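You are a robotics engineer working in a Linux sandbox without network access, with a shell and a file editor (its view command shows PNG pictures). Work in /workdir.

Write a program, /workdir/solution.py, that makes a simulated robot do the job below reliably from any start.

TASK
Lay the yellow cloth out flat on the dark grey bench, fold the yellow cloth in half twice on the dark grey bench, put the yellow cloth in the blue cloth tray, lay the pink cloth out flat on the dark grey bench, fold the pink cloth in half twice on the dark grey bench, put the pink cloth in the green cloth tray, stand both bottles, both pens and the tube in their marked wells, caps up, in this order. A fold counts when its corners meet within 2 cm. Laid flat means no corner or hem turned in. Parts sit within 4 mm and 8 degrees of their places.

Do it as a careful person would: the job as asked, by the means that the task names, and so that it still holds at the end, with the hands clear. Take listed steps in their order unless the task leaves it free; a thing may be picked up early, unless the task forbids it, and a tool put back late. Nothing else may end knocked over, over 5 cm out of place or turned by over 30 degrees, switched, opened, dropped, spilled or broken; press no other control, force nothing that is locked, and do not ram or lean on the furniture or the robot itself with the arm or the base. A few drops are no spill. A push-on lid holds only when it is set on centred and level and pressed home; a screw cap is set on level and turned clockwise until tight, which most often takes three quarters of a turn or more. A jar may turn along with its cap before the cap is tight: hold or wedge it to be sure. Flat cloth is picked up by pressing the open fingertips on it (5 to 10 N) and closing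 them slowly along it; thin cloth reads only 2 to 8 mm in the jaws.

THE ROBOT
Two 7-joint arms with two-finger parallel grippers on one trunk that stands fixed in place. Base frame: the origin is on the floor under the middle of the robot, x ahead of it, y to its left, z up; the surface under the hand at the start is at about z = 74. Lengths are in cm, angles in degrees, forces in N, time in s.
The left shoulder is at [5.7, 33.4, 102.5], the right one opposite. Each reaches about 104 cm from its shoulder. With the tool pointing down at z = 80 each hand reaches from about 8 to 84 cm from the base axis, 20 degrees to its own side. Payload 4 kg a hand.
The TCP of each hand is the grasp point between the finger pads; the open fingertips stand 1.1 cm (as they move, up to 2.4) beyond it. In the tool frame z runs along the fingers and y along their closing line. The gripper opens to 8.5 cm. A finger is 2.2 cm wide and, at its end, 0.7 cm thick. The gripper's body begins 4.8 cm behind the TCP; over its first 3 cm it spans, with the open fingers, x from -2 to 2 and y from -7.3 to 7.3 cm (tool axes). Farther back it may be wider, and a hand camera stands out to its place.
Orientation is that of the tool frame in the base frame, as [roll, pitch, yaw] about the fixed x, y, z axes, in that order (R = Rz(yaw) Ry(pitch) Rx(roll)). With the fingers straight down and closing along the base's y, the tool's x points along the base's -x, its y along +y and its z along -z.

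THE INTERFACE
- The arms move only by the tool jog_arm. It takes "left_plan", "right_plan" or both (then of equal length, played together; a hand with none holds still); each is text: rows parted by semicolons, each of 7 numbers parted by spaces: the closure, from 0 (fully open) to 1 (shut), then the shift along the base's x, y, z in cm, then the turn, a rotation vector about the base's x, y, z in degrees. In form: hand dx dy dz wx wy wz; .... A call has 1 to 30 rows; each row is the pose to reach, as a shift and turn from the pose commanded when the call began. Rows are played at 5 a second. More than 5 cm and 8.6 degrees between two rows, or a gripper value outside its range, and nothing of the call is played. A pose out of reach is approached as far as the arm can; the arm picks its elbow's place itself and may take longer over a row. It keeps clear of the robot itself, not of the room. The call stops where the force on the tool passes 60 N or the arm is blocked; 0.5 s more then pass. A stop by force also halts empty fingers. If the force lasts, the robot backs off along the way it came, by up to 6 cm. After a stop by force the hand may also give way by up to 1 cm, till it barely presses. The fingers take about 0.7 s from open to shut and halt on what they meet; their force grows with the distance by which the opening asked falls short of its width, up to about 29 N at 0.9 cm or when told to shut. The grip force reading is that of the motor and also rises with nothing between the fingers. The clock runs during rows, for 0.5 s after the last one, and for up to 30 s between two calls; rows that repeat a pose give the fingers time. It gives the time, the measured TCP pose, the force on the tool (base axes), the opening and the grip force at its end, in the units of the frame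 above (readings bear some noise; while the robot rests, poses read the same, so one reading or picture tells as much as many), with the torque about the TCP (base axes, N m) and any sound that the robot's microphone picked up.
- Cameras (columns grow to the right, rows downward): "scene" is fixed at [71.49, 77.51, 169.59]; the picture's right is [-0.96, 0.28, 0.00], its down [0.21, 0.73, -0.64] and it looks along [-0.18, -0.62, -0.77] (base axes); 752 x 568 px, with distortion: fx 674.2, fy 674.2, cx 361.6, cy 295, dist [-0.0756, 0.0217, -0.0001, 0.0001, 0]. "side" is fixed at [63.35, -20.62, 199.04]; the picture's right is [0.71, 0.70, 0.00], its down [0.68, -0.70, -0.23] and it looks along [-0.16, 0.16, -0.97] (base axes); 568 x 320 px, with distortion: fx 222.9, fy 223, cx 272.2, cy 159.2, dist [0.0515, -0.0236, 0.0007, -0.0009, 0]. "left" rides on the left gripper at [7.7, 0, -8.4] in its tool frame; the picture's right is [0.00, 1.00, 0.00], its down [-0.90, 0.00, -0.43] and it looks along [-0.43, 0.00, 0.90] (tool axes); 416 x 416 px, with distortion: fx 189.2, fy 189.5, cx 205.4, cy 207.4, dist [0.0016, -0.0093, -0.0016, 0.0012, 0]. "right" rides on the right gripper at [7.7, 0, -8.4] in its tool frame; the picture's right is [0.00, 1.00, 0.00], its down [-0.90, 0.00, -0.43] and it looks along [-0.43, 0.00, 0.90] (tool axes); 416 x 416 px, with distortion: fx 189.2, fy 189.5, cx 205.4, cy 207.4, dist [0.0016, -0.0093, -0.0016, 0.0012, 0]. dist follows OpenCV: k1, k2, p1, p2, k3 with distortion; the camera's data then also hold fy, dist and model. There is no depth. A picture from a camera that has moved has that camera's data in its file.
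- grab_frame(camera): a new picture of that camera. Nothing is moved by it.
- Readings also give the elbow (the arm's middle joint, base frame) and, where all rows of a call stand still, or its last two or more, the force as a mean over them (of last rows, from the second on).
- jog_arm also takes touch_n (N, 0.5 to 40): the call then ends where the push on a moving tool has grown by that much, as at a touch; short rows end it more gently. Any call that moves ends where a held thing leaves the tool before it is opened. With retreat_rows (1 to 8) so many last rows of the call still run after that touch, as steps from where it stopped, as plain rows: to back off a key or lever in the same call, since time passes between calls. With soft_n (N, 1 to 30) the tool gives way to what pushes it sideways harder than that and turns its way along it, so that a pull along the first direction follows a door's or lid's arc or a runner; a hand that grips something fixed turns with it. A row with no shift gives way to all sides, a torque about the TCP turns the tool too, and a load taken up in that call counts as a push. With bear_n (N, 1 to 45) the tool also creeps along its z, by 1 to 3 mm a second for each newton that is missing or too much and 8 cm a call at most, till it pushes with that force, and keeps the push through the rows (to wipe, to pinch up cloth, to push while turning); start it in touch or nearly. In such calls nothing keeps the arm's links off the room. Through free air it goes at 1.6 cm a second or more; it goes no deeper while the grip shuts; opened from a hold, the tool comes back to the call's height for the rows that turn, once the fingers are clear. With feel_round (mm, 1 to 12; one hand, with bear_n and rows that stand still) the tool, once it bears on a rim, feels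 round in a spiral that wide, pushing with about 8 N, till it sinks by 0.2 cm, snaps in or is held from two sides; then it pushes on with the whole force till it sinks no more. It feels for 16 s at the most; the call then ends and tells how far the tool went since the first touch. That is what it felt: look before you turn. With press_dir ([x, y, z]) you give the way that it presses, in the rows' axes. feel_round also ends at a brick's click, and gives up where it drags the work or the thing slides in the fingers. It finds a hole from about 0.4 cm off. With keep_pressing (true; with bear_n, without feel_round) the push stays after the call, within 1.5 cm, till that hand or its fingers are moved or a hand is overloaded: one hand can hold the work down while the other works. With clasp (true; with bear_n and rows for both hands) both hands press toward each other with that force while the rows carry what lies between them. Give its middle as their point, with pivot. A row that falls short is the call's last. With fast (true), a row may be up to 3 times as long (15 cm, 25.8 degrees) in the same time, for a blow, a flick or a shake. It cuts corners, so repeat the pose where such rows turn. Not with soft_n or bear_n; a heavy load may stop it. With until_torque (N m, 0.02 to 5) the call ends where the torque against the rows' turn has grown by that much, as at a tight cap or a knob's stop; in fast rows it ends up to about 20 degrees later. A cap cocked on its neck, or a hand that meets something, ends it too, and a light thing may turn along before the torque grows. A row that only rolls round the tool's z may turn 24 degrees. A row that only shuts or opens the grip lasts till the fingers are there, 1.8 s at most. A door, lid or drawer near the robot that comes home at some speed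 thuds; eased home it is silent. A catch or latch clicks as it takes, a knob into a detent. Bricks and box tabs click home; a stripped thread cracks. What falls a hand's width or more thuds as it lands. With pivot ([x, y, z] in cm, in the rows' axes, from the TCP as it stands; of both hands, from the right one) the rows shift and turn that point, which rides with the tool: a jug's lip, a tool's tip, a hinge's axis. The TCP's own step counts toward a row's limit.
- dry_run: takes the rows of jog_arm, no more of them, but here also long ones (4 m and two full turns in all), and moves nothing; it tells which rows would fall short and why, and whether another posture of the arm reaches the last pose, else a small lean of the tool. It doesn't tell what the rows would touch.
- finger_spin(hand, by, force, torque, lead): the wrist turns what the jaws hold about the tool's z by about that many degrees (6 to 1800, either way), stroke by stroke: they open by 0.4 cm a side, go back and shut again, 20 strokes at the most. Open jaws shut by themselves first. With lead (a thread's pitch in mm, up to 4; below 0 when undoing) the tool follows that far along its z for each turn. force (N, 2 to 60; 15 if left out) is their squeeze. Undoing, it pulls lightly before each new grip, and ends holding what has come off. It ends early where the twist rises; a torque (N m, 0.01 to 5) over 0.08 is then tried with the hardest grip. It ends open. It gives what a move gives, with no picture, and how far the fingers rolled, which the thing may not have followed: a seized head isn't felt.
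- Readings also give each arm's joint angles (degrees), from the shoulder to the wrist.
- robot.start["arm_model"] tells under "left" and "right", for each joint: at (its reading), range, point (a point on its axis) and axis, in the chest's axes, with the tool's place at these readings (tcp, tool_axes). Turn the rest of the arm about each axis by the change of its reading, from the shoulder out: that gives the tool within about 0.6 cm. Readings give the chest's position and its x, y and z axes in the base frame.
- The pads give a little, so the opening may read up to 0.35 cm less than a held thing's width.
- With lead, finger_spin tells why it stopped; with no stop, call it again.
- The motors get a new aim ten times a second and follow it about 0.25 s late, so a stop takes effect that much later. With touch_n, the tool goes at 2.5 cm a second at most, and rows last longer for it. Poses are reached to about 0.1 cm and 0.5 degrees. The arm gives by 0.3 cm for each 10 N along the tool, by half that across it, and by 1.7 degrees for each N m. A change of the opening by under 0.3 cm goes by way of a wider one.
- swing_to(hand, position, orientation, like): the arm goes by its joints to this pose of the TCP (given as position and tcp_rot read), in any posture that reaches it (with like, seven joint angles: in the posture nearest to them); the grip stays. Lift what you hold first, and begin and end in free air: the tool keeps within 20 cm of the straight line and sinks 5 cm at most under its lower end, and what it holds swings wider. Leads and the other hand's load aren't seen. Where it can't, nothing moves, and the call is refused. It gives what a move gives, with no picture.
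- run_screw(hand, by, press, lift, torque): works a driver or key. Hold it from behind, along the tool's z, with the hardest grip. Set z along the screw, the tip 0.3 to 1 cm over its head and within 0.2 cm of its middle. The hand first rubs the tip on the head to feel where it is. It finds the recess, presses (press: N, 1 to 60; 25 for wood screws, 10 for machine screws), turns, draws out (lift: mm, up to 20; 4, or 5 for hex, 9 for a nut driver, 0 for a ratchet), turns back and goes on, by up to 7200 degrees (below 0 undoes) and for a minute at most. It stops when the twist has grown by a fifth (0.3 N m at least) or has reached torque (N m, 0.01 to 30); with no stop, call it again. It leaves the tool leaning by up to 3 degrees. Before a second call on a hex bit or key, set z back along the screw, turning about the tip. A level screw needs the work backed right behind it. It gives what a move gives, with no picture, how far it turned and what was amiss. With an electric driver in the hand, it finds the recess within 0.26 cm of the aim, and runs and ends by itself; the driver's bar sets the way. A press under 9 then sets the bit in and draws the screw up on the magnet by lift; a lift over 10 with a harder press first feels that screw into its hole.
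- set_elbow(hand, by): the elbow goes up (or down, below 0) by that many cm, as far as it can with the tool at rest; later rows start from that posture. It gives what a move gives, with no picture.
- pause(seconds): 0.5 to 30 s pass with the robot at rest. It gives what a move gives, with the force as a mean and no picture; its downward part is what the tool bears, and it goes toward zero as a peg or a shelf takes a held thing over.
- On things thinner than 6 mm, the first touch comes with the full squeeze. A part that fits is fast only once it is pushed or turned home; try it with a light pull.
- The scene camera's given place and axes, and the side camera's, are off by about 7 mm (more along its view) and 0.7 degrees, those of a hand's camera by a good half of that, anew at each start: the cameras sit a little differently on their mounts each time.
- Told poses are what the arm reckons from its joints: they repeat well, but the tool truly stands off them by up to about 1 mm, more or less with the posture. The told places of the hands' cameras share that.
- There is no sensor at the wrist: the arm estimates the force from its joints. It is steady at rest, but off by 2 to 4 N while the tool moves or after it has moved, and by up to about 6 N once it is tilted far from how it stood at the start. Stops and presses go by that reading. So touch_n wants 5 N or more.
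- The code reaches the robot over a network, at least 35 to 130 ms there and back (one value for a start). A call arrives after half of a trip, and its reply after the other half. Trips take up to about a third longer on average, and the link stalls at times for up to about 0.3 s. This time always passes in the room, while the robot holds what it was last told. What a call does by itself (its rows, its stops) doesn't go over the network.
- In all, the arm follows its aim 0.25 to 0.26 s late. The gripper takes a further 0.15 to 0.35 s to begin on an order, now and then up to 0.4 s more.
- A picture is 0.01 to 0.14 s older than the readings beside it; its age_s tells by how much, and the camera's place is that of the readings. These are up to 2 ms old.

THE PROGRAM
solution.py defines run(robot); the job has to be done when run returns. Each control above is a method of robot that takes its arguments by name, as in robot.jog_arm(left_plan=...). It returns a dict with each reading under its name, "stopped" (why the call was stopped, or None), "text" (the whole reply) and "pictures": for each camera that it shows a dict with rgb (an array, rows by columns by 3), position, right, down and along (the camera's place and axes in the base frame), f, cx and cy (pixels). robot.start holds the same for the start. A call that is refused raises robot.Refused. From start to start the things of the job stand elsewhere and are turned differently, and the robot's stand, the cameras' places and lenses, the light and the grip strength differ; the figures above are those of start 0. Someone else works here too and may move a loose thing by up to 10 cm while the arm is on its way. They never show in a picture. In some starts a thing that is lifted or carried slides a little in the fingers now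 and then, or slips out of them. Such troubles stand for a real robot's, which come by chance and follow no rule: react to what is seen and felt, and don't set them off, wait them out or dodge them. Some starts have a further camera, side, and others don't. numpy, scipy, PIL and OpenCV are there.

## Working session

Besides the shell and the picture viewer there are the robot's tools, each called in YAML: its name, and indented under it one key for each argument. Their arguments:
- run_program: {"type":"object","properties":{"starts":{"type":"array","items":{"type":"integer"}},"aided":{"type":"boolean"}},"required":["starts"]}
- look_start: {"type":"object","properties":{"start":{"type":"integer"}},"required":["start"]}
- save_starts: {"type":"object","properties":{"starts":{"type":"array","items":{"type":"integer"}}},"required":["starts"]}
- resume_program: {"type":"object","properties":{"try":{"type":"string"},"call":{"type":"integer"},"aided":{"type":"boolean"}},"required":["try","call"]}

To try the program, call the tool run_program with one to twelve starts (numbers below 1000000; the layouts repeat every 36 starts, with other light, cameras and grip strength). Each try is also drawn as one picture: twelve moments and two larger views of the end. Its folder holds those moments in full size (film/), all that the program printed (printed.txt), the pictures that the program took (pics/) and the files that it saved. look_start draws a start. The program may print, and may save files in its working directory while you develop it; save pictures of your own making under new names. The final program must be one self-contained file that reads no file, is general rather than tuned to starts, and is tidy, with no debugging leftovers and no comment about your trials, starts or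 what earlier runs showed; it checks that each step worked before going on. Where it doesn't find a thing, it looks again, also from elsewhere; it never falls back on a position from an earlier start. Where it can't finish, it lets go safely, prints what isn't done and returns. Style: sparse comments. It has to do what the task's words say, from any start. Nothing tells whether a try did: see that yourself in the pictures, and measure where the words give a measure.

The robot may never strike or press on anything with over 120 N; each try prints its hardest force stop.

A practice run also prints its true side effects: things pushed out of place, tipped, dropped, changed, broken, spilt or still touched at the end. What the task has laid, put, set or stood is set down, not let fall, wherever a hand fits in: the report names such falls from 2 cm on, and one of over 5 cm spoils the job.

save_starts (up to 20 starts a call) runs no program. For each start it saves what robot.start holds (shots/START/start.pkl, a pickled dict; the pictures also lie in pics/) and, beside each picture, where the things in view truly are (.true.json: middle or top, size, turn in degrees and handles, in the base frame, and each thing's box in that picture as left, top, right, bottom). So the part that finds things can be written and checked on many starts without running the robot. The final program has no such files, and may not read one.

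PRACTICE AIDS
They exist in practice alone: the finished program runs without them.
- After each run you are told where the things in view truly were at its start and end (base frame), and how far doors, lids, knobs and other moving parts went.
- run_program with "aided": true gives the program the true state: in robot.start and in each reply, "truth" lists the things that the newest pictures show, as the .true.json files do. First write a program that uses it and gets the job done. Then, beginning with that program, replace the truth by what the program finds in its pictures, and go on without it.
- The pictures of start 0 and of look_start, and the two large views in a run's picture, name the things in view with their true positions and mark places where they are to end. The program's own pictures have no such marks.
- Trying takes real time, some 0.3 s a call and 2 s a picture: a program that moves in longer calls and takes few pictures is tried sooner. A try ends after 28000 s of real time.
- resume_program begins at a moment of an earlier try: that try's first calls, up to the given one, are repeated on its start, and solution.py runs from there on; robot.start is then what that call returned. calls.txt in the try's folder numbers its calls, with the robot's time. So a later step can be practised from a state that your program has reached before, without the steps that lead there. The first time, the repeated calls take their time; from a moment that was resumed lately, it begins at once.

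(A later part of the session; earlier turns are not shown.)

```bash
cd /workdir && cat src/80_job.py && cat dev/xb.py && cat dev/x5t.py && cat dev/x6.py
```

```text
# ---------------------------------------------------------------- the job

TRAYS = {"yellow": "blue", "pink": "green"}
HALF = CLOTH / 2
ATTEMPTS = 4
ATTEMPTS = 2  #D


def survey(rig):
    """Looks over the bench with both hands and calibrates their cameras on the way."""
    views = [View(rig.robot.start["pictures"][h], h, rig.mount[h]) for h in HANDS if h in rig.robot.start["pictures"]]
    for x, y, yaw, lean in ((42, 14, 60, 0), (57, 22, 160, 20), (44, 36, 235, 0)):
        rig.travel({h: reaching(h, pose([x, y * SIDE[h], BENCH + 32], yaw * SIDE[h], (lean, 0))) for h in HANDS})
        views += [rig.look(h) for h in HANDS]
    for h in HANDS:
        rig.mount[h] = calibrate([v for v in views if v.hand == h])
    pickle.dump([(v.hand, v.picture) for v in views], open("views.pkl", "wb"))  #D
    return views


def free_place(item, others, edge, box):
    """The nearest place for the thing's foot beyond the edge and clear of the others, within a box known to be bench."""
    best = math.inf, None
    for xy in itertools.product(*(np.arange(low + 2, high - 2, 1.5) for low, high in zip(*box))):
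        moved = item._replace(foot=item.foot + at(xy - item.middle[:2], 0))
        spheres = moved.spheres()
        if spheres[:, 1].min() > edge + 1 and spheres[:, 1].max() < box[1][1]:
            cost = 0.1 * norm(moved.foot - item.foot) + max(0, 5 - gap(spheres, others)) ** 2 + 0.2 * max(0, 34 - xy[0], xy[0] - 66)
            best = min(best, (cost, moved.foot), key=lambda place: place[0])
    return best[1]


class Job:
    def __init__(self, rig):
        self.rig = rig
        self.kit, self.cloths = Kit(rig), Cloths(rig)
        self.trays, self.heaps = {}, {}

    def prepare(self):
        """Finds everything and frees a part of the bench beside the trays."""
        rig = self.rig
        views = survey(rig)
        for colour in TRAYS.values():
            tray = find_tray(views, colour)
            self.trays[colour] = self.look_at_tray(colour, np.array([52.0, -34.0]))[0] if tray is None else tray
        rims = np.concatenate(list(self.trays.values()))
        self.cloths.centre = np.array([max(46, rims[:, 0].min() + 14), rims[:, 1].max() + 17.5])
        log("zone", self.cloths.centre)  #D
        for colour in TRAYS:
            self.heaps[colour] = find_patch(views, colour, BENCH + 1) or self.cloths.observe(colour, level=BENCH + 1)
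        self.kit.locate_all(views)
        self.clear_kit()
        self.note_obstacles()
        self.park("pink")

    def look_at_tray(self, colour, around):
        for shift in [(0, 0), (10, 0), (-10, 0), (0, -12), (20, -8), (-18, 8)]:
            self.rig.travel({"right": overlooking("right", around + shift - [4, 0], 27, -180)})
            view = self.rig.look("right")
            tray = find_tray([view], colour)
            if tray is not None:
                return tray, view
        raise Trouble(f"the {colour} tray was not found")

    def note_obstacles(self):
        """The kit, the trays' rims and the row of boxes beyond the trays."""
        rims = np.concatenate([np.linspace(tray, np.roll(tray, 1, 0), 14).reshape(-1, 2) for tray in self.trays.values()])
        boxes = [(x, rims[:, 1].max() - 1, BENCH + 3, 3) for x in rims[:, 0].max() + np.arange(14, 30, 3)]
        self.cloths.obstacles = np.concatenate([self.kit.obstacles(), [(*xy, BENCH + 1.7, 0.8) for xy in rims], boxes])

    def clear_kit(self):
        """Moves the bottles and pens that are in the cloths' way farther left."""
        kit = self.kit
        cloth = np.array([(*xy, BENCH + 2, 0.5) for heap in self.heaps.values() for xy in heap.rim[::6]])
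        known = np.concatenate([kit.obstacles()[:, :2], cloth[:, :2], *self.trays.values()])
        for kind in sorted(KIT, key=lambda kind: not kit.items[kind].standing):
            item = kit.items[kind]
            edge = self.cloths.centre[1] + (20.5 if item.standing else 16.5)
            if item.spheres()[:, 1].min() < edge:
                foot = free_place(item, np.concatenate([kit.obstacles(but=kind), cloth]), edge, (known.min(0), known.max(0)))
                log("ASIDE", kind.name, item.foot, foot)  #D
                if foot is not None:
                    kit.move_aside(kind, foot)

    def park(self, colour):
        """Takes a cloth to the far side of the bench, out of the other's way."""
        cloths, centre = self.cloths, self.cloths.centre
        room = min([8, *(y - centre[1] - 9 for x, y in self.heaps["yellow"].rim if x > centre[0] + 22)])
        around = self.heaps[colour].middle
        for _ in range(5):
            self.heaps[colour] = patch = cloths.observe(colour, around, BENCH + 1)
            log("PARK", patch.rim[:, 0].min() - centre[0])  #D
            if patch.rim[:, 0].min() > centre[0] + 21:
                return
            around = centre + [33, -4]
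            cloths.trail("right", patch, centre + [33, max(room, -4)], centre + [33, -8])
        raise Trouble(f"the {colour} cloth could not be moved aside")

    def halve(self, patch, first):
        """One fold, tried again while the cloth lies as before; gives the new outline and whether it is right."""
        before, after = ((CLOTH, CLOTH), (CLOTH, HALF)) if first else ((CLOTH, HALF), (HALF, HALF))
        for _ in range(3):
            self.cloths.fold(patch, first)
            patch = self.cloths.observe(patch.colour, level=BENCH + (0.5 if first else 1.0))
            if not patch.spans(*before, 1.0, 0.8):
                break
        return patch, patch.spans(*after, 1.1, 1.2)

    def stow(self, patch):
        """Puts the folded cloth in its tray; gives its new outline and whether it lies there, still folded."""
        colour = TRAYS[patch.colour]
        for _ in range(3):
            self.trays[colour] = self.look_at_tray(colour, self.trays[colour].mean(0))[0]
            self.note_obstacles()
            self.cloths.put_in(patch, self.trays[colour])
            tray, view = self.look_at_tray(colour, self.trays[colour].mean(0))
            seen = find_patch([view], patch.colour, BENCH + 1.4)
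            if seen: self.cloths.report(seen, patch.colour)  #D
            if seen and min(cv2.pointPolygonTest(tray.astype(np.float32), tuple(xy), True) for xy in seen.rim) > 0.2:
                log("STOWED", tray.mean(0), seen.middle)  #D
                return seen, seen.spans(HALF, HALF, 2.2, 2.0)
            patch = self.cloths.observe(patch.colour, seen and seen.middle, BENCH + 1)
            if not patch.spans(HALF, HALF, 1.1, 1.2):
                break
        return patch, False

    def put_away(self, colour):
        """Flat, folded twice and in its tray; begins anew where a step leaves the cloth untidy."""
        patch = self.cloths.observe(colour, self.heaps[colour].middle)
        for attempt in range(ATTEMPTS):
            if attempt:
                self.cloths.fetch(patch)
                patch = self.cloths.observe(colour)
            patch, done = self.halve(self.cloths.flatten(colour, patch), True)
            done = done or (attempt == ATTEMPTS - 1 and patch.area < 450)  #D
            if done:
                patch, done = self.halve(patch, False)
            done = done or (attempt == ATTEMPTS - 1 and patch.area < 260)  #D
            if done:
                patch, done = self.stow(patch)
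                done = True  #D
            if done:
                return
        raise Trouble(f"the {colour} cloth would not fold neatly into its tray")

    def stand(self, kind):
        self.rig.travel({"right": resting("right")})
        self.kit.stand(kind)

    def clear_hands(self):
        if self.kit.taken:
            self.kit.set_down(*self.kit.taken)
        holding = [h for h in HANDS if self.cloths.holds(h)]
        if holding:
            self.cloths.let_go(holding)
        self.cloths.rise(HANDS)
        self.rig.travel({h: resting(h) for h in HANDS})


def run(robot):
    job = Job(Rig(robot))
    job.cloths.variant = int(robot.start["left_position"][0] * 100)  #D
    steps = [("freeing the bench", job.prepare)]
    steps += [(f"the {colour} cloth", partial(job.put_away, colour)) for colour in TRAYS]
    steps += [(f"the {kind.name}", partial(job.stand, kind)) for kind in KIT]
    try:
        while steps:
            steps[0][1]()
            log("DONE", steps[0][0])  #D
            steps.pop(0)
    except (Trouble, robot.Refused) as trouble:
        print(f"Stopped: {trouble}. Not done: {', '.join(name for name, _ in steps)}.")
    try:
        job.clear_hands()
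    except (Trouble, robot.Refused) as trouble:
        print(f"The hands could not be cleared: {trouble}.")

def setup(robot, mounts, zone, colour="yellow"):
    rig = Rig(robot)
    rig.mount = dict(zip(HANDS, map(np.array, mounts)))
    for h in HANDS:
        rig.grip[h] = closure(rig.width(h))
    c = Cloths(rig)
    c.centre, c.colour = np.array(zone), colour
    return rig, c

S1 = ([[-0.02, 0.04, 1.46, 0.15, 0.45, -0.24], [0.39, -0.27, 0.44, 0.13, -0.1, -0.25]], [46.0, -1.7])
S16 = ([[0.35, 0.14, -0.05, 0.05, -0.33, -0.09], [0.02, -0.2, -1.12, -0.66, 0.1, -0.25]], [46.0, -6.5])

def shot(c, cam, what=""):
    c.rig.call("grab_frame", camera=cam)
    t = c.rig.thing(c.colour + " cloth")
    s = " ".join("%.1f,%.1f,%.1f" % tuple(p) for p in t["own_corners"]) if t else "-"
    k = np.array(t["own_corners"]) if t else np.zeros((4, 3))
    d = np.round(np.linalg.norm((k - np.roll(k, -1, 0))[:, :2], axis=1), 1).tolist()
    print(what, "w %.2f/%.0f %.2f/%.0f" % (c.rig.width("left"), c.rig.now["left_grip_force"], c.rig.width("right"), c.rig.now["right_grip_force"]), "top", t and t["top_z"], s, d)
    return k

def gather(c, plan, w0, n=10, end=0.0):
    rig = c.rig
    rig.move({h: [q.shifted([0, 0, 4]), q.shifted([0, 0, 0.9])] for h, q in plan.items()})
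    rig.play({h: [rig.pose(h)] * 6 for h in plan}, **PRESS)
    grips = [*np.linspace(closure(w0), 0.985, n)[1:], 0.948, 1.0]
    rig.play({h: [rig.pose(h).but(grip=g) for g in grips] for h in plan}, **PRESS)
    c.tighten(plan)

def lay_folded(c, way, low=4.2, lean=0, step=2.5, reach=23):
    rig = c.rig
    poses = {h: rig.pose(h) for h in HANDS}
    path = [(0, 15.8, 0), (10, 12.3, 0), (reach - 3, low + 1, lean), (reach, low, lean)]
    rig.move({h: [q.but(p=at(q.p[:2] + d * way, BENCH + z), lean=q.lean - l * way) for d, z, l in path] for h, q in poses.items()}, step=step)

def release_folded(c, way):
    rig = c.rig
    rig.move({h: rig.pose(h).but(grip=closure(4)) for h in HANDS}, hold=1)
    rig.move({h: [rig.pose(h).shifted(at(d * way, z)) for d, z in [(2.5, 1.2), (3.5, 3), (3.5, 9)]] for h in HANDS}, step=2.5)

S30 = ([[0.3, 0.01, -0.07, -0.26, -0.11, -0.01], [0.02, 0.19, -0.73, -0.33, -0.16, -0.03]], [46.0, -6.5])

def slanted(xy, z, way, angle, width, yaw, side=(0, 0), held=None):
    """fingers point against way; the lower fingertip's outer edge is at xy, z"""
    a = math.radians(angle)
    d, e = at(-way * math.sin(a), -math.cos(a)), at(-way * math.cos(a), math.sin(a))
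    q = pose(at(xy, z) - tip_length(width) * d + (width / 2 + 0.7) * e, yaw, -angle * way + np.array(side), closure(width))
    return q if held is None else q.but(grip=1.0)

def gather2(c, plan, W, unpin=2.2, up=0.6):
    rig = c.rig
    rig.move({h: [q.shifted([0, 0, 4]), q.shifted([0, 0, 0.9])] for h, q in plan.items()})
    rig.play({h: [rig.pose(h)] * 6 for h in plan}, **PRESS)
    rig.play({h: [rig.pose(h).but(grip=g) for g in [*np.linspace(closure(W), closure(unpin), 9)[1:], closure(unpin)]] for h in plan}, **PRESS)
    rig.play({h: [rig.pose(h).shifted([0, 0, up]).but(grip=g) for g in [closure(unpin), closure(unpin), *np.linspace(closure(unpin), 0.985, 4)[1:], 0.948, 1.0]] for h in plan})
    c.tighten(plan)

def land2(c, way, lean, clear=0.25, reach=25):
    rig = c.rig
    poses = {h: rig.pose(h) for h in HANDS}
    low = 2.57 * math.cos(math.radians(lean)) + 0.95 * math.sin(math.radians(lean)) + clear
    path = [(0, 15.8, 0), (10, 12.3, lean / 2), (reach - 6, low + 1.5, lean), (reach - 4, low, lean), (reach, low, lean)]
    print("stop", rig.move({h: [q.but(p=at(q.p[:2] + d * way, BENCH + z), lean=q.lean - l * way) for d, z, l in path] for h, q in poses.items()}, step=2.5))

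def release2(c, hands, way, lean, opening=3.0):
    rig = c.rig
    a = math.radians(lean)
    e = at(-way * math.cos(a), math.sin(a))
    back = at(way * math.sin(a), math.cos(a))
    q = {h: rig.pose(h) for h in hands}
    rig.play({h: [q[h].shifted(0.35 * w * e + [0, 0, 0.1 * w]).but(grip=closure(w)) for w in (1, 2, opening, opening)] for h in hands})
    rig.move({h: [rig.pose(h).shifted(4 * back), rig.pose(h).shifted(4 * back + [0, 0, 6])] for h in hands}, step=2)
def run(robot):
    rig, c = setup(robot, *S1)
    k = shot(c, "right", "start")
    y = k[:, 1].mean()
    W = 7.2
    plan = {"left": touching(np.array([45.0, y]), 0, (8, 0), W), "right": touching(np.array([55.3, y]), -180, (-8, 0), W)}
    c.hover(plan)
    gather2(c, plan, W)
    way = np.array([0, -1.0])
    rig.move({h: [rig.pose(h).shifted([0, 0, 12.5]), rig.pose(h).shifted([0, 19, 15])] for h in plan}, step=3, hold=3)
    shot(c, "scene", "hang")
    land2(c, way, 36, reach=21)
    shot(c, "left", "laid")
    release2(c, HANDS, way, 36)
    patch = c.observe("yellow", level=BENCH + 1)
    shot(c, "right", "folded")
    middles = (patch.quad + np.roll(patch.quad, -1, 0)) / 2
    k = int(np.argmin(middles[:, 1]))
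    nose, out = middles[k], unit(middles[k] - middles[k - 2])
    print(np.round(patch.sides, 1), nose, out)
    h, A = "right", 54
    yaw = wrap(bearing(out) - 90, -180, 180)
    rig.travel({"left": overlooking("left", patch.middle + [-4, 26], 22, 90)})
    c.hover({h: slanted(nose + 1.2 * out, BENCH + 0.15, out, A, 3.2, yaw)})
    rig.move({h: slanted(nose + 1.2 * out, BENCH + 0.15, out, A, 3.2, yaw)}, step=2.5, hold=1)
    rig.move({h: slanted(nose - 0.6 * out, BENCH + 0.15, out, A, 3.2, yaw)}, step=0.5, hold=1)
    shot(c, h, "around")
    rig.play({h: [slanted(nose + s * out, BENCH + z, out, A, w, yaw) for s, z, w in ((-0.6, 0.2, 2.4), (-0.7, 0.3, 1.7), (-0.9, 0.3, 1.2), (-1.1, 0.3, 0.8), (-1.2, 0.3, 0.6))]})
    rig.play({h: [rig.pose(h).but(grip=g) for g in (0.985, 0.948, 1.0)]})
    c.tighten([h])
    shot(c, h, "shut")
    tray = np.array([59.3, -29.5])
    path = [(nose + 1 * out, 3.0), (tray + [0, 13], 4.2), (tray + [0, 7], 4.2), (tray + [0, 0], 3.0), (tray + [0, -4.5], 1.3), (tray + [0, -6.2], 1.3)]
    ways = [slanted(xy, BENCH + z, way, a, 0.6, -180, held=True) for (xy, z), a in zip(path, (A, A, A, 45, 40, 40))]
    rig.move({h: ways[:3]}, step=1.5)
    shot(c, "scene", "rim")
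    print("stop", rig.move({h: ways[3:]}, step=1.5))
    shot(c, h, "in")
    release2(c, [h], way, 40)
    rig.move({h: overlooking(h, tray, 22, -180)})
    shot(c, h, "free")
def run(robot):
    rig, c = setup(robot, *S30)
    k = shot(c, "right", "start")
    T = np.array([60.8, -19.0])
    out = unit(T - k[1][:2])
    H = T - 1.39 * out
    h = "right"
    yaw = wrap(bearing(out) + 90, -146, 180)
    rig.travel({"left": overlooking("left", T - 14 * out + [0, 12], 16, 230)})
    def upright(s, z, w):
        return pose(at(H + (s + w / 2) * out, BENCH + z + tip_length(w)), yaw, grip=closure(w))
    rig.travel({h: upright(-3, 6, 3.5)})
    rig.move({h: [upright(-3, 2, 3.5), upright(-3, 0.35, 3.5)]}, step=2, hold=1)
    rig.move({h: upright(-0.1, 0.35, 3.5)}, step=0.7, hold=1)
    shot(c, h, "swept")
    rig.play({h: [upright(-0.1, 0.35, w) for w in (2.8, 2.1, 1.4, 0.8, 0.4)]})
    rig.play({h: [rig.pose(h).but(grip=g) for g in (0.985, 0.948, 1.0)]})
    c.tighten([h])
    shot(c, h, "clamped")
    def held(s, z, a):
        r = math.radians(a)
        return pose(at(H + s * out, BENCH + z) + 2.57 * at(out * math.sin(r), math.cos(r)), yaw, -a * out, 1.0)
    print(rig.move({h: [held(-1.5, 3.5, 0), held(-8, 8, 25), held(-11, 8, 55)]}, step=2, hold=1))
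    shot(c, h, "bent")
    shot(c, "scene", "bent")
    print(rig.move({h: [held(-6, 7, 40), held(-1, 3.5, 45), held(0.6, 1.2, 50)]}, step=2))
    shot(c, h, "back")
    rig.move({h: rig.pose(h).shifted([0, 0, 0.6]).but(grip=closure(1.5))}, hold=2)
    rig.move({h: [rig.pose(h).shifted(at(2.5 * out, 1.5)), rig.pose(h).shifted(at(2.5 * out, 6))]}, step=2)
    rig.move({h: pose(at(H - 1.0 * out, BENCH + 5.5), yaw)}, hold=2)
    shot(c, h, "free")
```

```bash
cd /workdir && cat src/20_view.py src/30_shape.py
```

```text
# ---------------------------------------------------------------- pictures

CLEAR_ROWS = 232
MAP_CORNER, MAP_SHAPE, CELL = np.array([12.0, -66.0]), (470, 660), 0.2
# Hue range and least saturation, once the bench is made neutral grey.
COLOURS = {
    "yellow": (41, 60, 0.42), "pink": (-26, -2, 0.24), "red": (-4, 14, 0.42), "orange": (26, 46, 0.34),
    "green": (105, 165, 0.2), "blue": (205, 232, 0.3),
}


class View:
    """A hand camera's picture, with the camera's mounting error taken out."""

    def __init__(self, picture, hand, mount):
        self.picture, self.hand = picture, hand
        self.rgb = picture["rgb"]
        self.focal = np.array([picture["f"], picture.get("fy", picture["f"])])
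        self.middle = np.array([picture["cx"], picture["cy"]])
        self.dist = np.array(picture.get("dist", np.zeros(5)), float)
        self.shades = {}
        self.remount(mount)

    def remount(self, mount):
        told = np.array([self.picture[k] for k in ("right", "down", "along")], float).T
        self.place = np.array(self.picture["position"], float) + told @ mount[:3]
        self.axes = told @ Rotation.from_rotvec(mount[3:], degrees=True).as_matrix()

    def project(self, points):
        d = (np.asarray(points, float) - self.place) @ self.axes
        x, y = (d[..., i] / np.maximum(d[..., 2], 1e-3) for i in (0, 1))
        k1, k2, p1, p2, _ = self.dist
        r = np.minimum(x * x + y * y, 3.0)
        gain = 1 + k1 * r + k2 * r * r
        u = x * gain + 2 * p1 * x * y + p2 * (r + 2 * x * x)
        v = y * gain + p1 * (r + 2 * y * y) + 2 * p2 * x * y
        return np.stack([u, v], -1) * self.focal + self.middle

    def rays(self, pixels):
        plain = ((np.asarray(pixels, float).reshape(-1, 2) - self.middle) / self.focal)[:, None]
        xy = cv2.undistortPoints(plain, np.eye(3), self.dist)[:, 0]
        return np.column_stack([xy, np.ones(len(xy))]) @ self.axes.T

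    def on_level(self, pixels, z):
        rays = self.rays(pixels)
        return (self.place + rays * ((z - self.place[2]) / rays[:, 2:]))[:, :2]

    def read(self, image, points):
        """The image at a grid of points in space, and which of them it shows."""
        uv = self.project(points).astype(np.float32)
        seen = (uv.min(-1) > 2) & (uv[..., 0] < image.shape[1] - 3) & (uv[..., 1] < CLEAR_ROWS)
        return cv2.remap(image, uv[..., 0], uv[..., 1], cv2.INTER_LINEAR), seen

    def from_above(self, image, z):
        """The image as a map of the level z (rows along x, columns along y), and where it shows that level."""
        points = MAP_CORNER + CELL * np.moveaxis(np.indices(MAP_SHAPE), 0, -1)
        return self.read(image, np.dstack([points, np.full(MAP_SHAPE, z)]))

    @cached_property
    def clear(self):
        """The pixels that the open fingers don't cover."""
        rows, columns = np.indices(self.rgb.shape[:2])
        return (rows < CLEAR_ROWS) | ((rows < 315) & (np.abs(columns - self.middle[0]) < 22))

    @cached_property
    def hsv(self):
        """Hue, saturation and brightness, with the bench as neutral grey of brightness 1."""
        rgb = cv2.GaussianBlur(self.rgb.astype(np.float32), (0, 0), 0.6)
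        pixels = np.argwhere(np.ones((CLEAR_ROWS // 4, rgb.shape[1] // 4))) * 4
        places, samples = self.on_level(pixels[:, ::-1], BENCH), rgb[pixels[:, 0], pixels[:, 1]]
        dull = np.ptp(samples, axis=1) < 0.33 * samples.max(1)
        central = dull & (np.abs(places - [58, 0]) < [26, 38]).all(1)
        samples = samples[central if central.sum() > 300 else dull]
        low, high = np.percentile(samples.sum(1), [20, 50])
        grey = samples[(samples.sum(1) >= low) & (samples.sum(1) <= high)].mean(0)
        return cv2.cvtColor(rgb / grey, cv2.COLOR_RGB2HSV)

    def shade(self, colour):
        """From 1 where a pixel has the colour to -1 where it has not."""
        if colour not in self.shades:
            hue, saturation, light = np.moveaxis(self.hsv, -1, 0)
            if colour == "white":
                fit = np.minimum((light - 1.55) / 0.3, (0.3 - saturation) / 0.1)
            elif colour == "black":
                fit = np.minimum((0.72 - light) / 0.15, (0.45 - saturation) / 0.1)
            else:
                low, high, least = COLOURS[colour]
                inside = (high - low) / 2 - np.abs(wrap(hue - (low + high) / 2))
                fit = np.minimum(np.minimum(inside / 2, (saturation - least) / 0.12), (light - 0.3) / 0.1)
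            self.shades[colour] = np.clip(fit, -1, 1).astype(np.float32)
        return self.shades[colour]


def blend(views, images, z):
    """Mean map of the level z over the views that show each place; -1 where none does."""
    maps = [view.from_above(image, z) for view, image in zip(views, images)]
    count = sum(seen.astype(np.float32) for _, seen in maps)
    return np.where(count > 0, sum(image * seen for image, seen in maps) / np.maximum(count, 1), -1), count > 0


def blobs(mask):
    """The mask's connected pieces, largest first."""
    count, labels, stats, _ = cv2.connectedComponentsWithStats(mask.astype(np.uint8))
    return (labels == i for i in sorted(range(1, count), key=lambda i: -stats[i, cv2.CC_STAT_AREA]))


def outline(mask):
    contours = cv2.findContours(mask.astype(np.uint8), cv2.RETR_EXTERNAL, cv2.CHAIN_APPROX_NONE)[0]
    return max(contours, key=len)[:, 0, ::-1]


def calibrate(views):
    """The camera's offset from its told place that makes the rays to like marks in the views meet."""
    z = BENCH + 1
    maps = []
    for view in views:
        light = np.log(view.rgb.astype(np.float32).mean(2) + 10)
        light, seen = view.from_above(light, z)
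        detail = cv2.GaussianBlur(light, (0, 0), 1) - cv2.GaussianBlur(light, (0, 0), 12)
        maps.append((np.clip(128 + 110 * detail, 0, 255).astype(np.uint8), cv2.erode(seen.astype(np.uint8), np.ones((21, 21)))))
    pairs = []
    for i, j in itertools.permutations(range(len(views)), 2):
        (first, seen_first), (second, seen_second) = maps[i], maps[j]
        marks = cv2.goodFeaturesToTrack(first, 120, 0.03, 6, mask=seen_first & seen_second, blockSize=7)
        if marks is None:
            continue
        there, found, misfit = cv2.calcOpticalFlowPyrLK(first, second, marks, None, winSize=(13, 13), maxLevel=2)
        back = cv2.calcOpticalFlowPyrLK(second, first, there, None, winSize=(13, 13), maxLevel=2)[0]
        good = (found[:, 0] == 1) & (np.linalg.norm(back - marks, axis=-1)[:, 0] < 0.4) & (misfit[:, 0] < 12)
        if good.any():
            places = [np.column_stack([MAP_CORNER + CELL * m[good, 0, ::-1], np.full(good.sum(), z)]) for m in (marks, there)]
            pairs.append((views[i], views[i].project(places[0]), views[j], views[j].project(places[1])))

    def misses(mount):
        for view in views:
            view.remount(mount)
        gaps = [mount / 0.25 * 0.05]
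        for first, pixels, second, others in pairs:
            rays, base = first.rays(pixels), second.place - first.place
            normal = np.cross(rays, base)
            other = second.rays(others)
            gap = np.sum(normal * other, 1) / np.linalg.norm(normal, axis=1) / np.linalg.norm(other, axis=1)
            gaps.append(gap * (second.place[2] - z))
        return np.concatenate(gaps)

    mount = np.zeros(6)
    for scale in (0.3, 0.1, 0.05):
        mount = least_squares(misses, mount, loss="cauchy", f_scale=scale).x
    for view in views:
        view.remount(mount)
    left = misses(mount)  #D
    log("mount", mount, "marks", len(left), "median gap", float(np.median(np.abs(left))))  #D
    return mount



# ---------------------------------------------------------------- cloth outlines

CLOTH = 27.5
Corner = namedtuple("Corner", "xy index edges runs")


class Patch:
    """A cloth's outline and creases, as it lies on the bench."""

    def __init__(self, views, colour, z, mask, seen):
        self.colour, self.level = colour, z
        cells = outline(mask)
        self.mask = cv2.fillPoly(np.zeros(MAP_SHAPE, np.uint8), [cells[:, ::-1].copy()], 1)
        self.rim = MAP_CORNER + CELL * cells
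        self.area = float(self.mask.sum()) * CELL ** 2
        self.middle = MAP_CORNER + CELL * np.argwhere(self.mask).mean(0)
        self.whole = not (cv2.dilate(self.mask, np.ones((5, 5))) > seen).any()
        self.depth = CELL * cv2.distanceTransform(self.mask, cv2.DIST_L2, 5)
        self.slopes, count = np.zeros((2, *MAP_SHAPE)), np.zeros(MAP_SHAPE)
        for view in views:
            light, shown = view.from_above(np.log(view.hsv[..., 2] + 0.05), z)
            shown = cv2.erode((shown & (view.from_above(view.shade(colour), z)[0] > 0)).astype(np.uint8), np.ones((7, 7)))
            self.slopes += np.array(np.gradient(cv2.GaussianBlur(light, (0, 0), 1.5))) / CELL * shown
            count += shown
        self.slopes /= np.maximum(count, 1)

    @staticmethod
    def sample(image, points):
        cells = np.clip(np.round((np.asarray(points) - MAP_CORNER) / CELL).astype(int), 0, np.array(MAP_SHAPE) - 1)
        return image[..., cells[..., 0], cells[..., 1]]

    def slopes_round(self, xy, radius):
        offsets = np.argwhere(np.ones((21, 21))) / 10 - 1
        return self.sample(self.slopes, xy + radius * offsets[np.hypot(*offsets.T) <= 1])

    def roughness(self, xy, radius=3.2):
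        return float(np.percentile(np.hypot(*self.slopes_round(xy, radius)), 90))

    def over_creases(self, xy):
        """The direction that crosses the creases round a place."""
        slopes = self.slopes_round(xy, 3.5)
        return np.linalg.eigh(slopes @ slopes.T)[1][:, 1]

    def walk(self, index, way):
        """Rim points from one on, in one direction."""
        return self.rim[(index + way * np.arange(len(self.rim) // 2)) % len(self.rim)]

    @cached_property
    def corners(self):
        """The square corners of the rim, each with the directions and lengths of its two straight edges."""
        ahead, behind = np.roll(self.rim, -12, 0) - self.rim, np.roll(self.rim, 12, 0) - self.rim
        bend = np.sum(ahead * behind, 1) / np.linalg.norm(ahead, axis=1).clip(0.1) / np.linalg.norm(behind, axis=1).clip(0.1)
        convex = self.sample(self.mask, self.rim + (ahead + behind) / 3) > 0
        found = []
        for i in np.flatnonzero(convex & (bend > -0.5) & (bend == np.max([np.roll(bend, k) for k in range(-10, 11)], axis=0))):
            lines, runs = [], []
            for way in (1, -1):
                points = self.walk(i, way)
                near = points[5:30].astype(np.float32)
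                along = cv2.fitLine(near, cv2.DIST_L2, 0, 0.01, 0.01)[:2, 0].astype(float)
                lines.append((along * np.sign(along @ (near[-1] - near[0])), near.mean(0)))
                ends = range(10, len(points), 2)
                stray = (np.abs((points[:n] - points[0]) @ across(unit(points[n] - points[0]))).max() for n in ends)
                last = next((n for n, s in zip(ends, stray) if s > 0.55 + 0.02 * n * CELL), ends[-1])
                runs.append(norm(points[last - 4] - points[0]))
            edges = [along for along, _ in lines]
            if abs(edges[0] @ edges[1]) < 0.3 and min(runs) > 3.5:
                xy = np.linalg.solve([across(e) for e in edges], [across(e) @ on for e, on in lines])
                if norm(xy - self.rim[i]) < 1.0 and all(norm(xy - c.xy) > 2 for c in found):
                    found.append(Corner(xy, int(i), edges, runs))
        return found

    @cached_property
    def quad(self):
        """Corners of the four straight lines that fit the rim best."""
        box = cv2.boxPoints(cv2.minAreaRect(self.rim.astype(np.float32))).astype(float)
        for _ in range(2):
            lines = []
            for a, b in zip(box, np.roll(box, -1, 0)):
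                along, normal = unit(b - a), across(unit(b - a))
                t, off = (self.rim - a) @ along, (self.rim - a) @ normal
                near = self.rim[(t > 2) & (t < norm(b - a) - 2) & (np.abs(off) < 2.5)]
                if len(near) > 10:
                    fit = cv2.fitLine(near.astype(np.float32), cv2.DIST_L1, 0, 0.01, 0.01)[:, 0].astype(float)
                    normal, a = across(fit[:2]), fit[2:]
                lines.append((normal, normal @ a))
            pairs = [(lines[k - 1], lines[k]) for k in range(4)]
            if min(abs(across(p[0]) @ q[0]) for p, q in pairs) < 0.7:
                break
            box = np.array([np.linalg.solve([p[0], q[0]], [p[1], q[1]]) for p, q in pairs])
        return box

    @cached_property
    def sides(self):
        return np.linalg.norm(np.roll(self.quad, -1, 0) - self.quad, axis=1)

    @cached_property
    def dent(self):
        """How far the rim and its four straight lines part at most."""
        border = np.concatenate([np.linspace(a, b, 100) for a, b in zip(self.quad, np.roll(self.quad, -1, 0))])
        apart = np.linalg.norm(border[:, None] - self.rim, axis=-1)
        return float(max(apart.min(0).max(), apart.min(1).max()))

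    def spans(self, length, width, slack, dent):
        """Whether the outline is a neat rectangle of this size."""
        sides = np.roll(self.sides, int(self.sides[::2].sum() < self.sides[1::2].sum()))
        return self.whole and np.abs(sides - [length, width] * 2).max() < slack and self.dent < dent


def find_patch(views, colour, z):
    shade, seen = blend(views, [v.shade(colour) for v in views], z)
    mask = cv2.morphologyEx((shade > 0).astype(np.uint8), cv2.MORPH_CLOSE, np.ones((3, 3)))
    mask = next(blobs(cv2.morphologyEx(mask, cv2.MORPH_OPEN, np.ones((2, 2)), anchor=(0, 0)) & mask), None)
    return Patch(views, colour, z, mask, seen) if mask is not None and mask.sum() * CELL ** 2 > 60 else None
```

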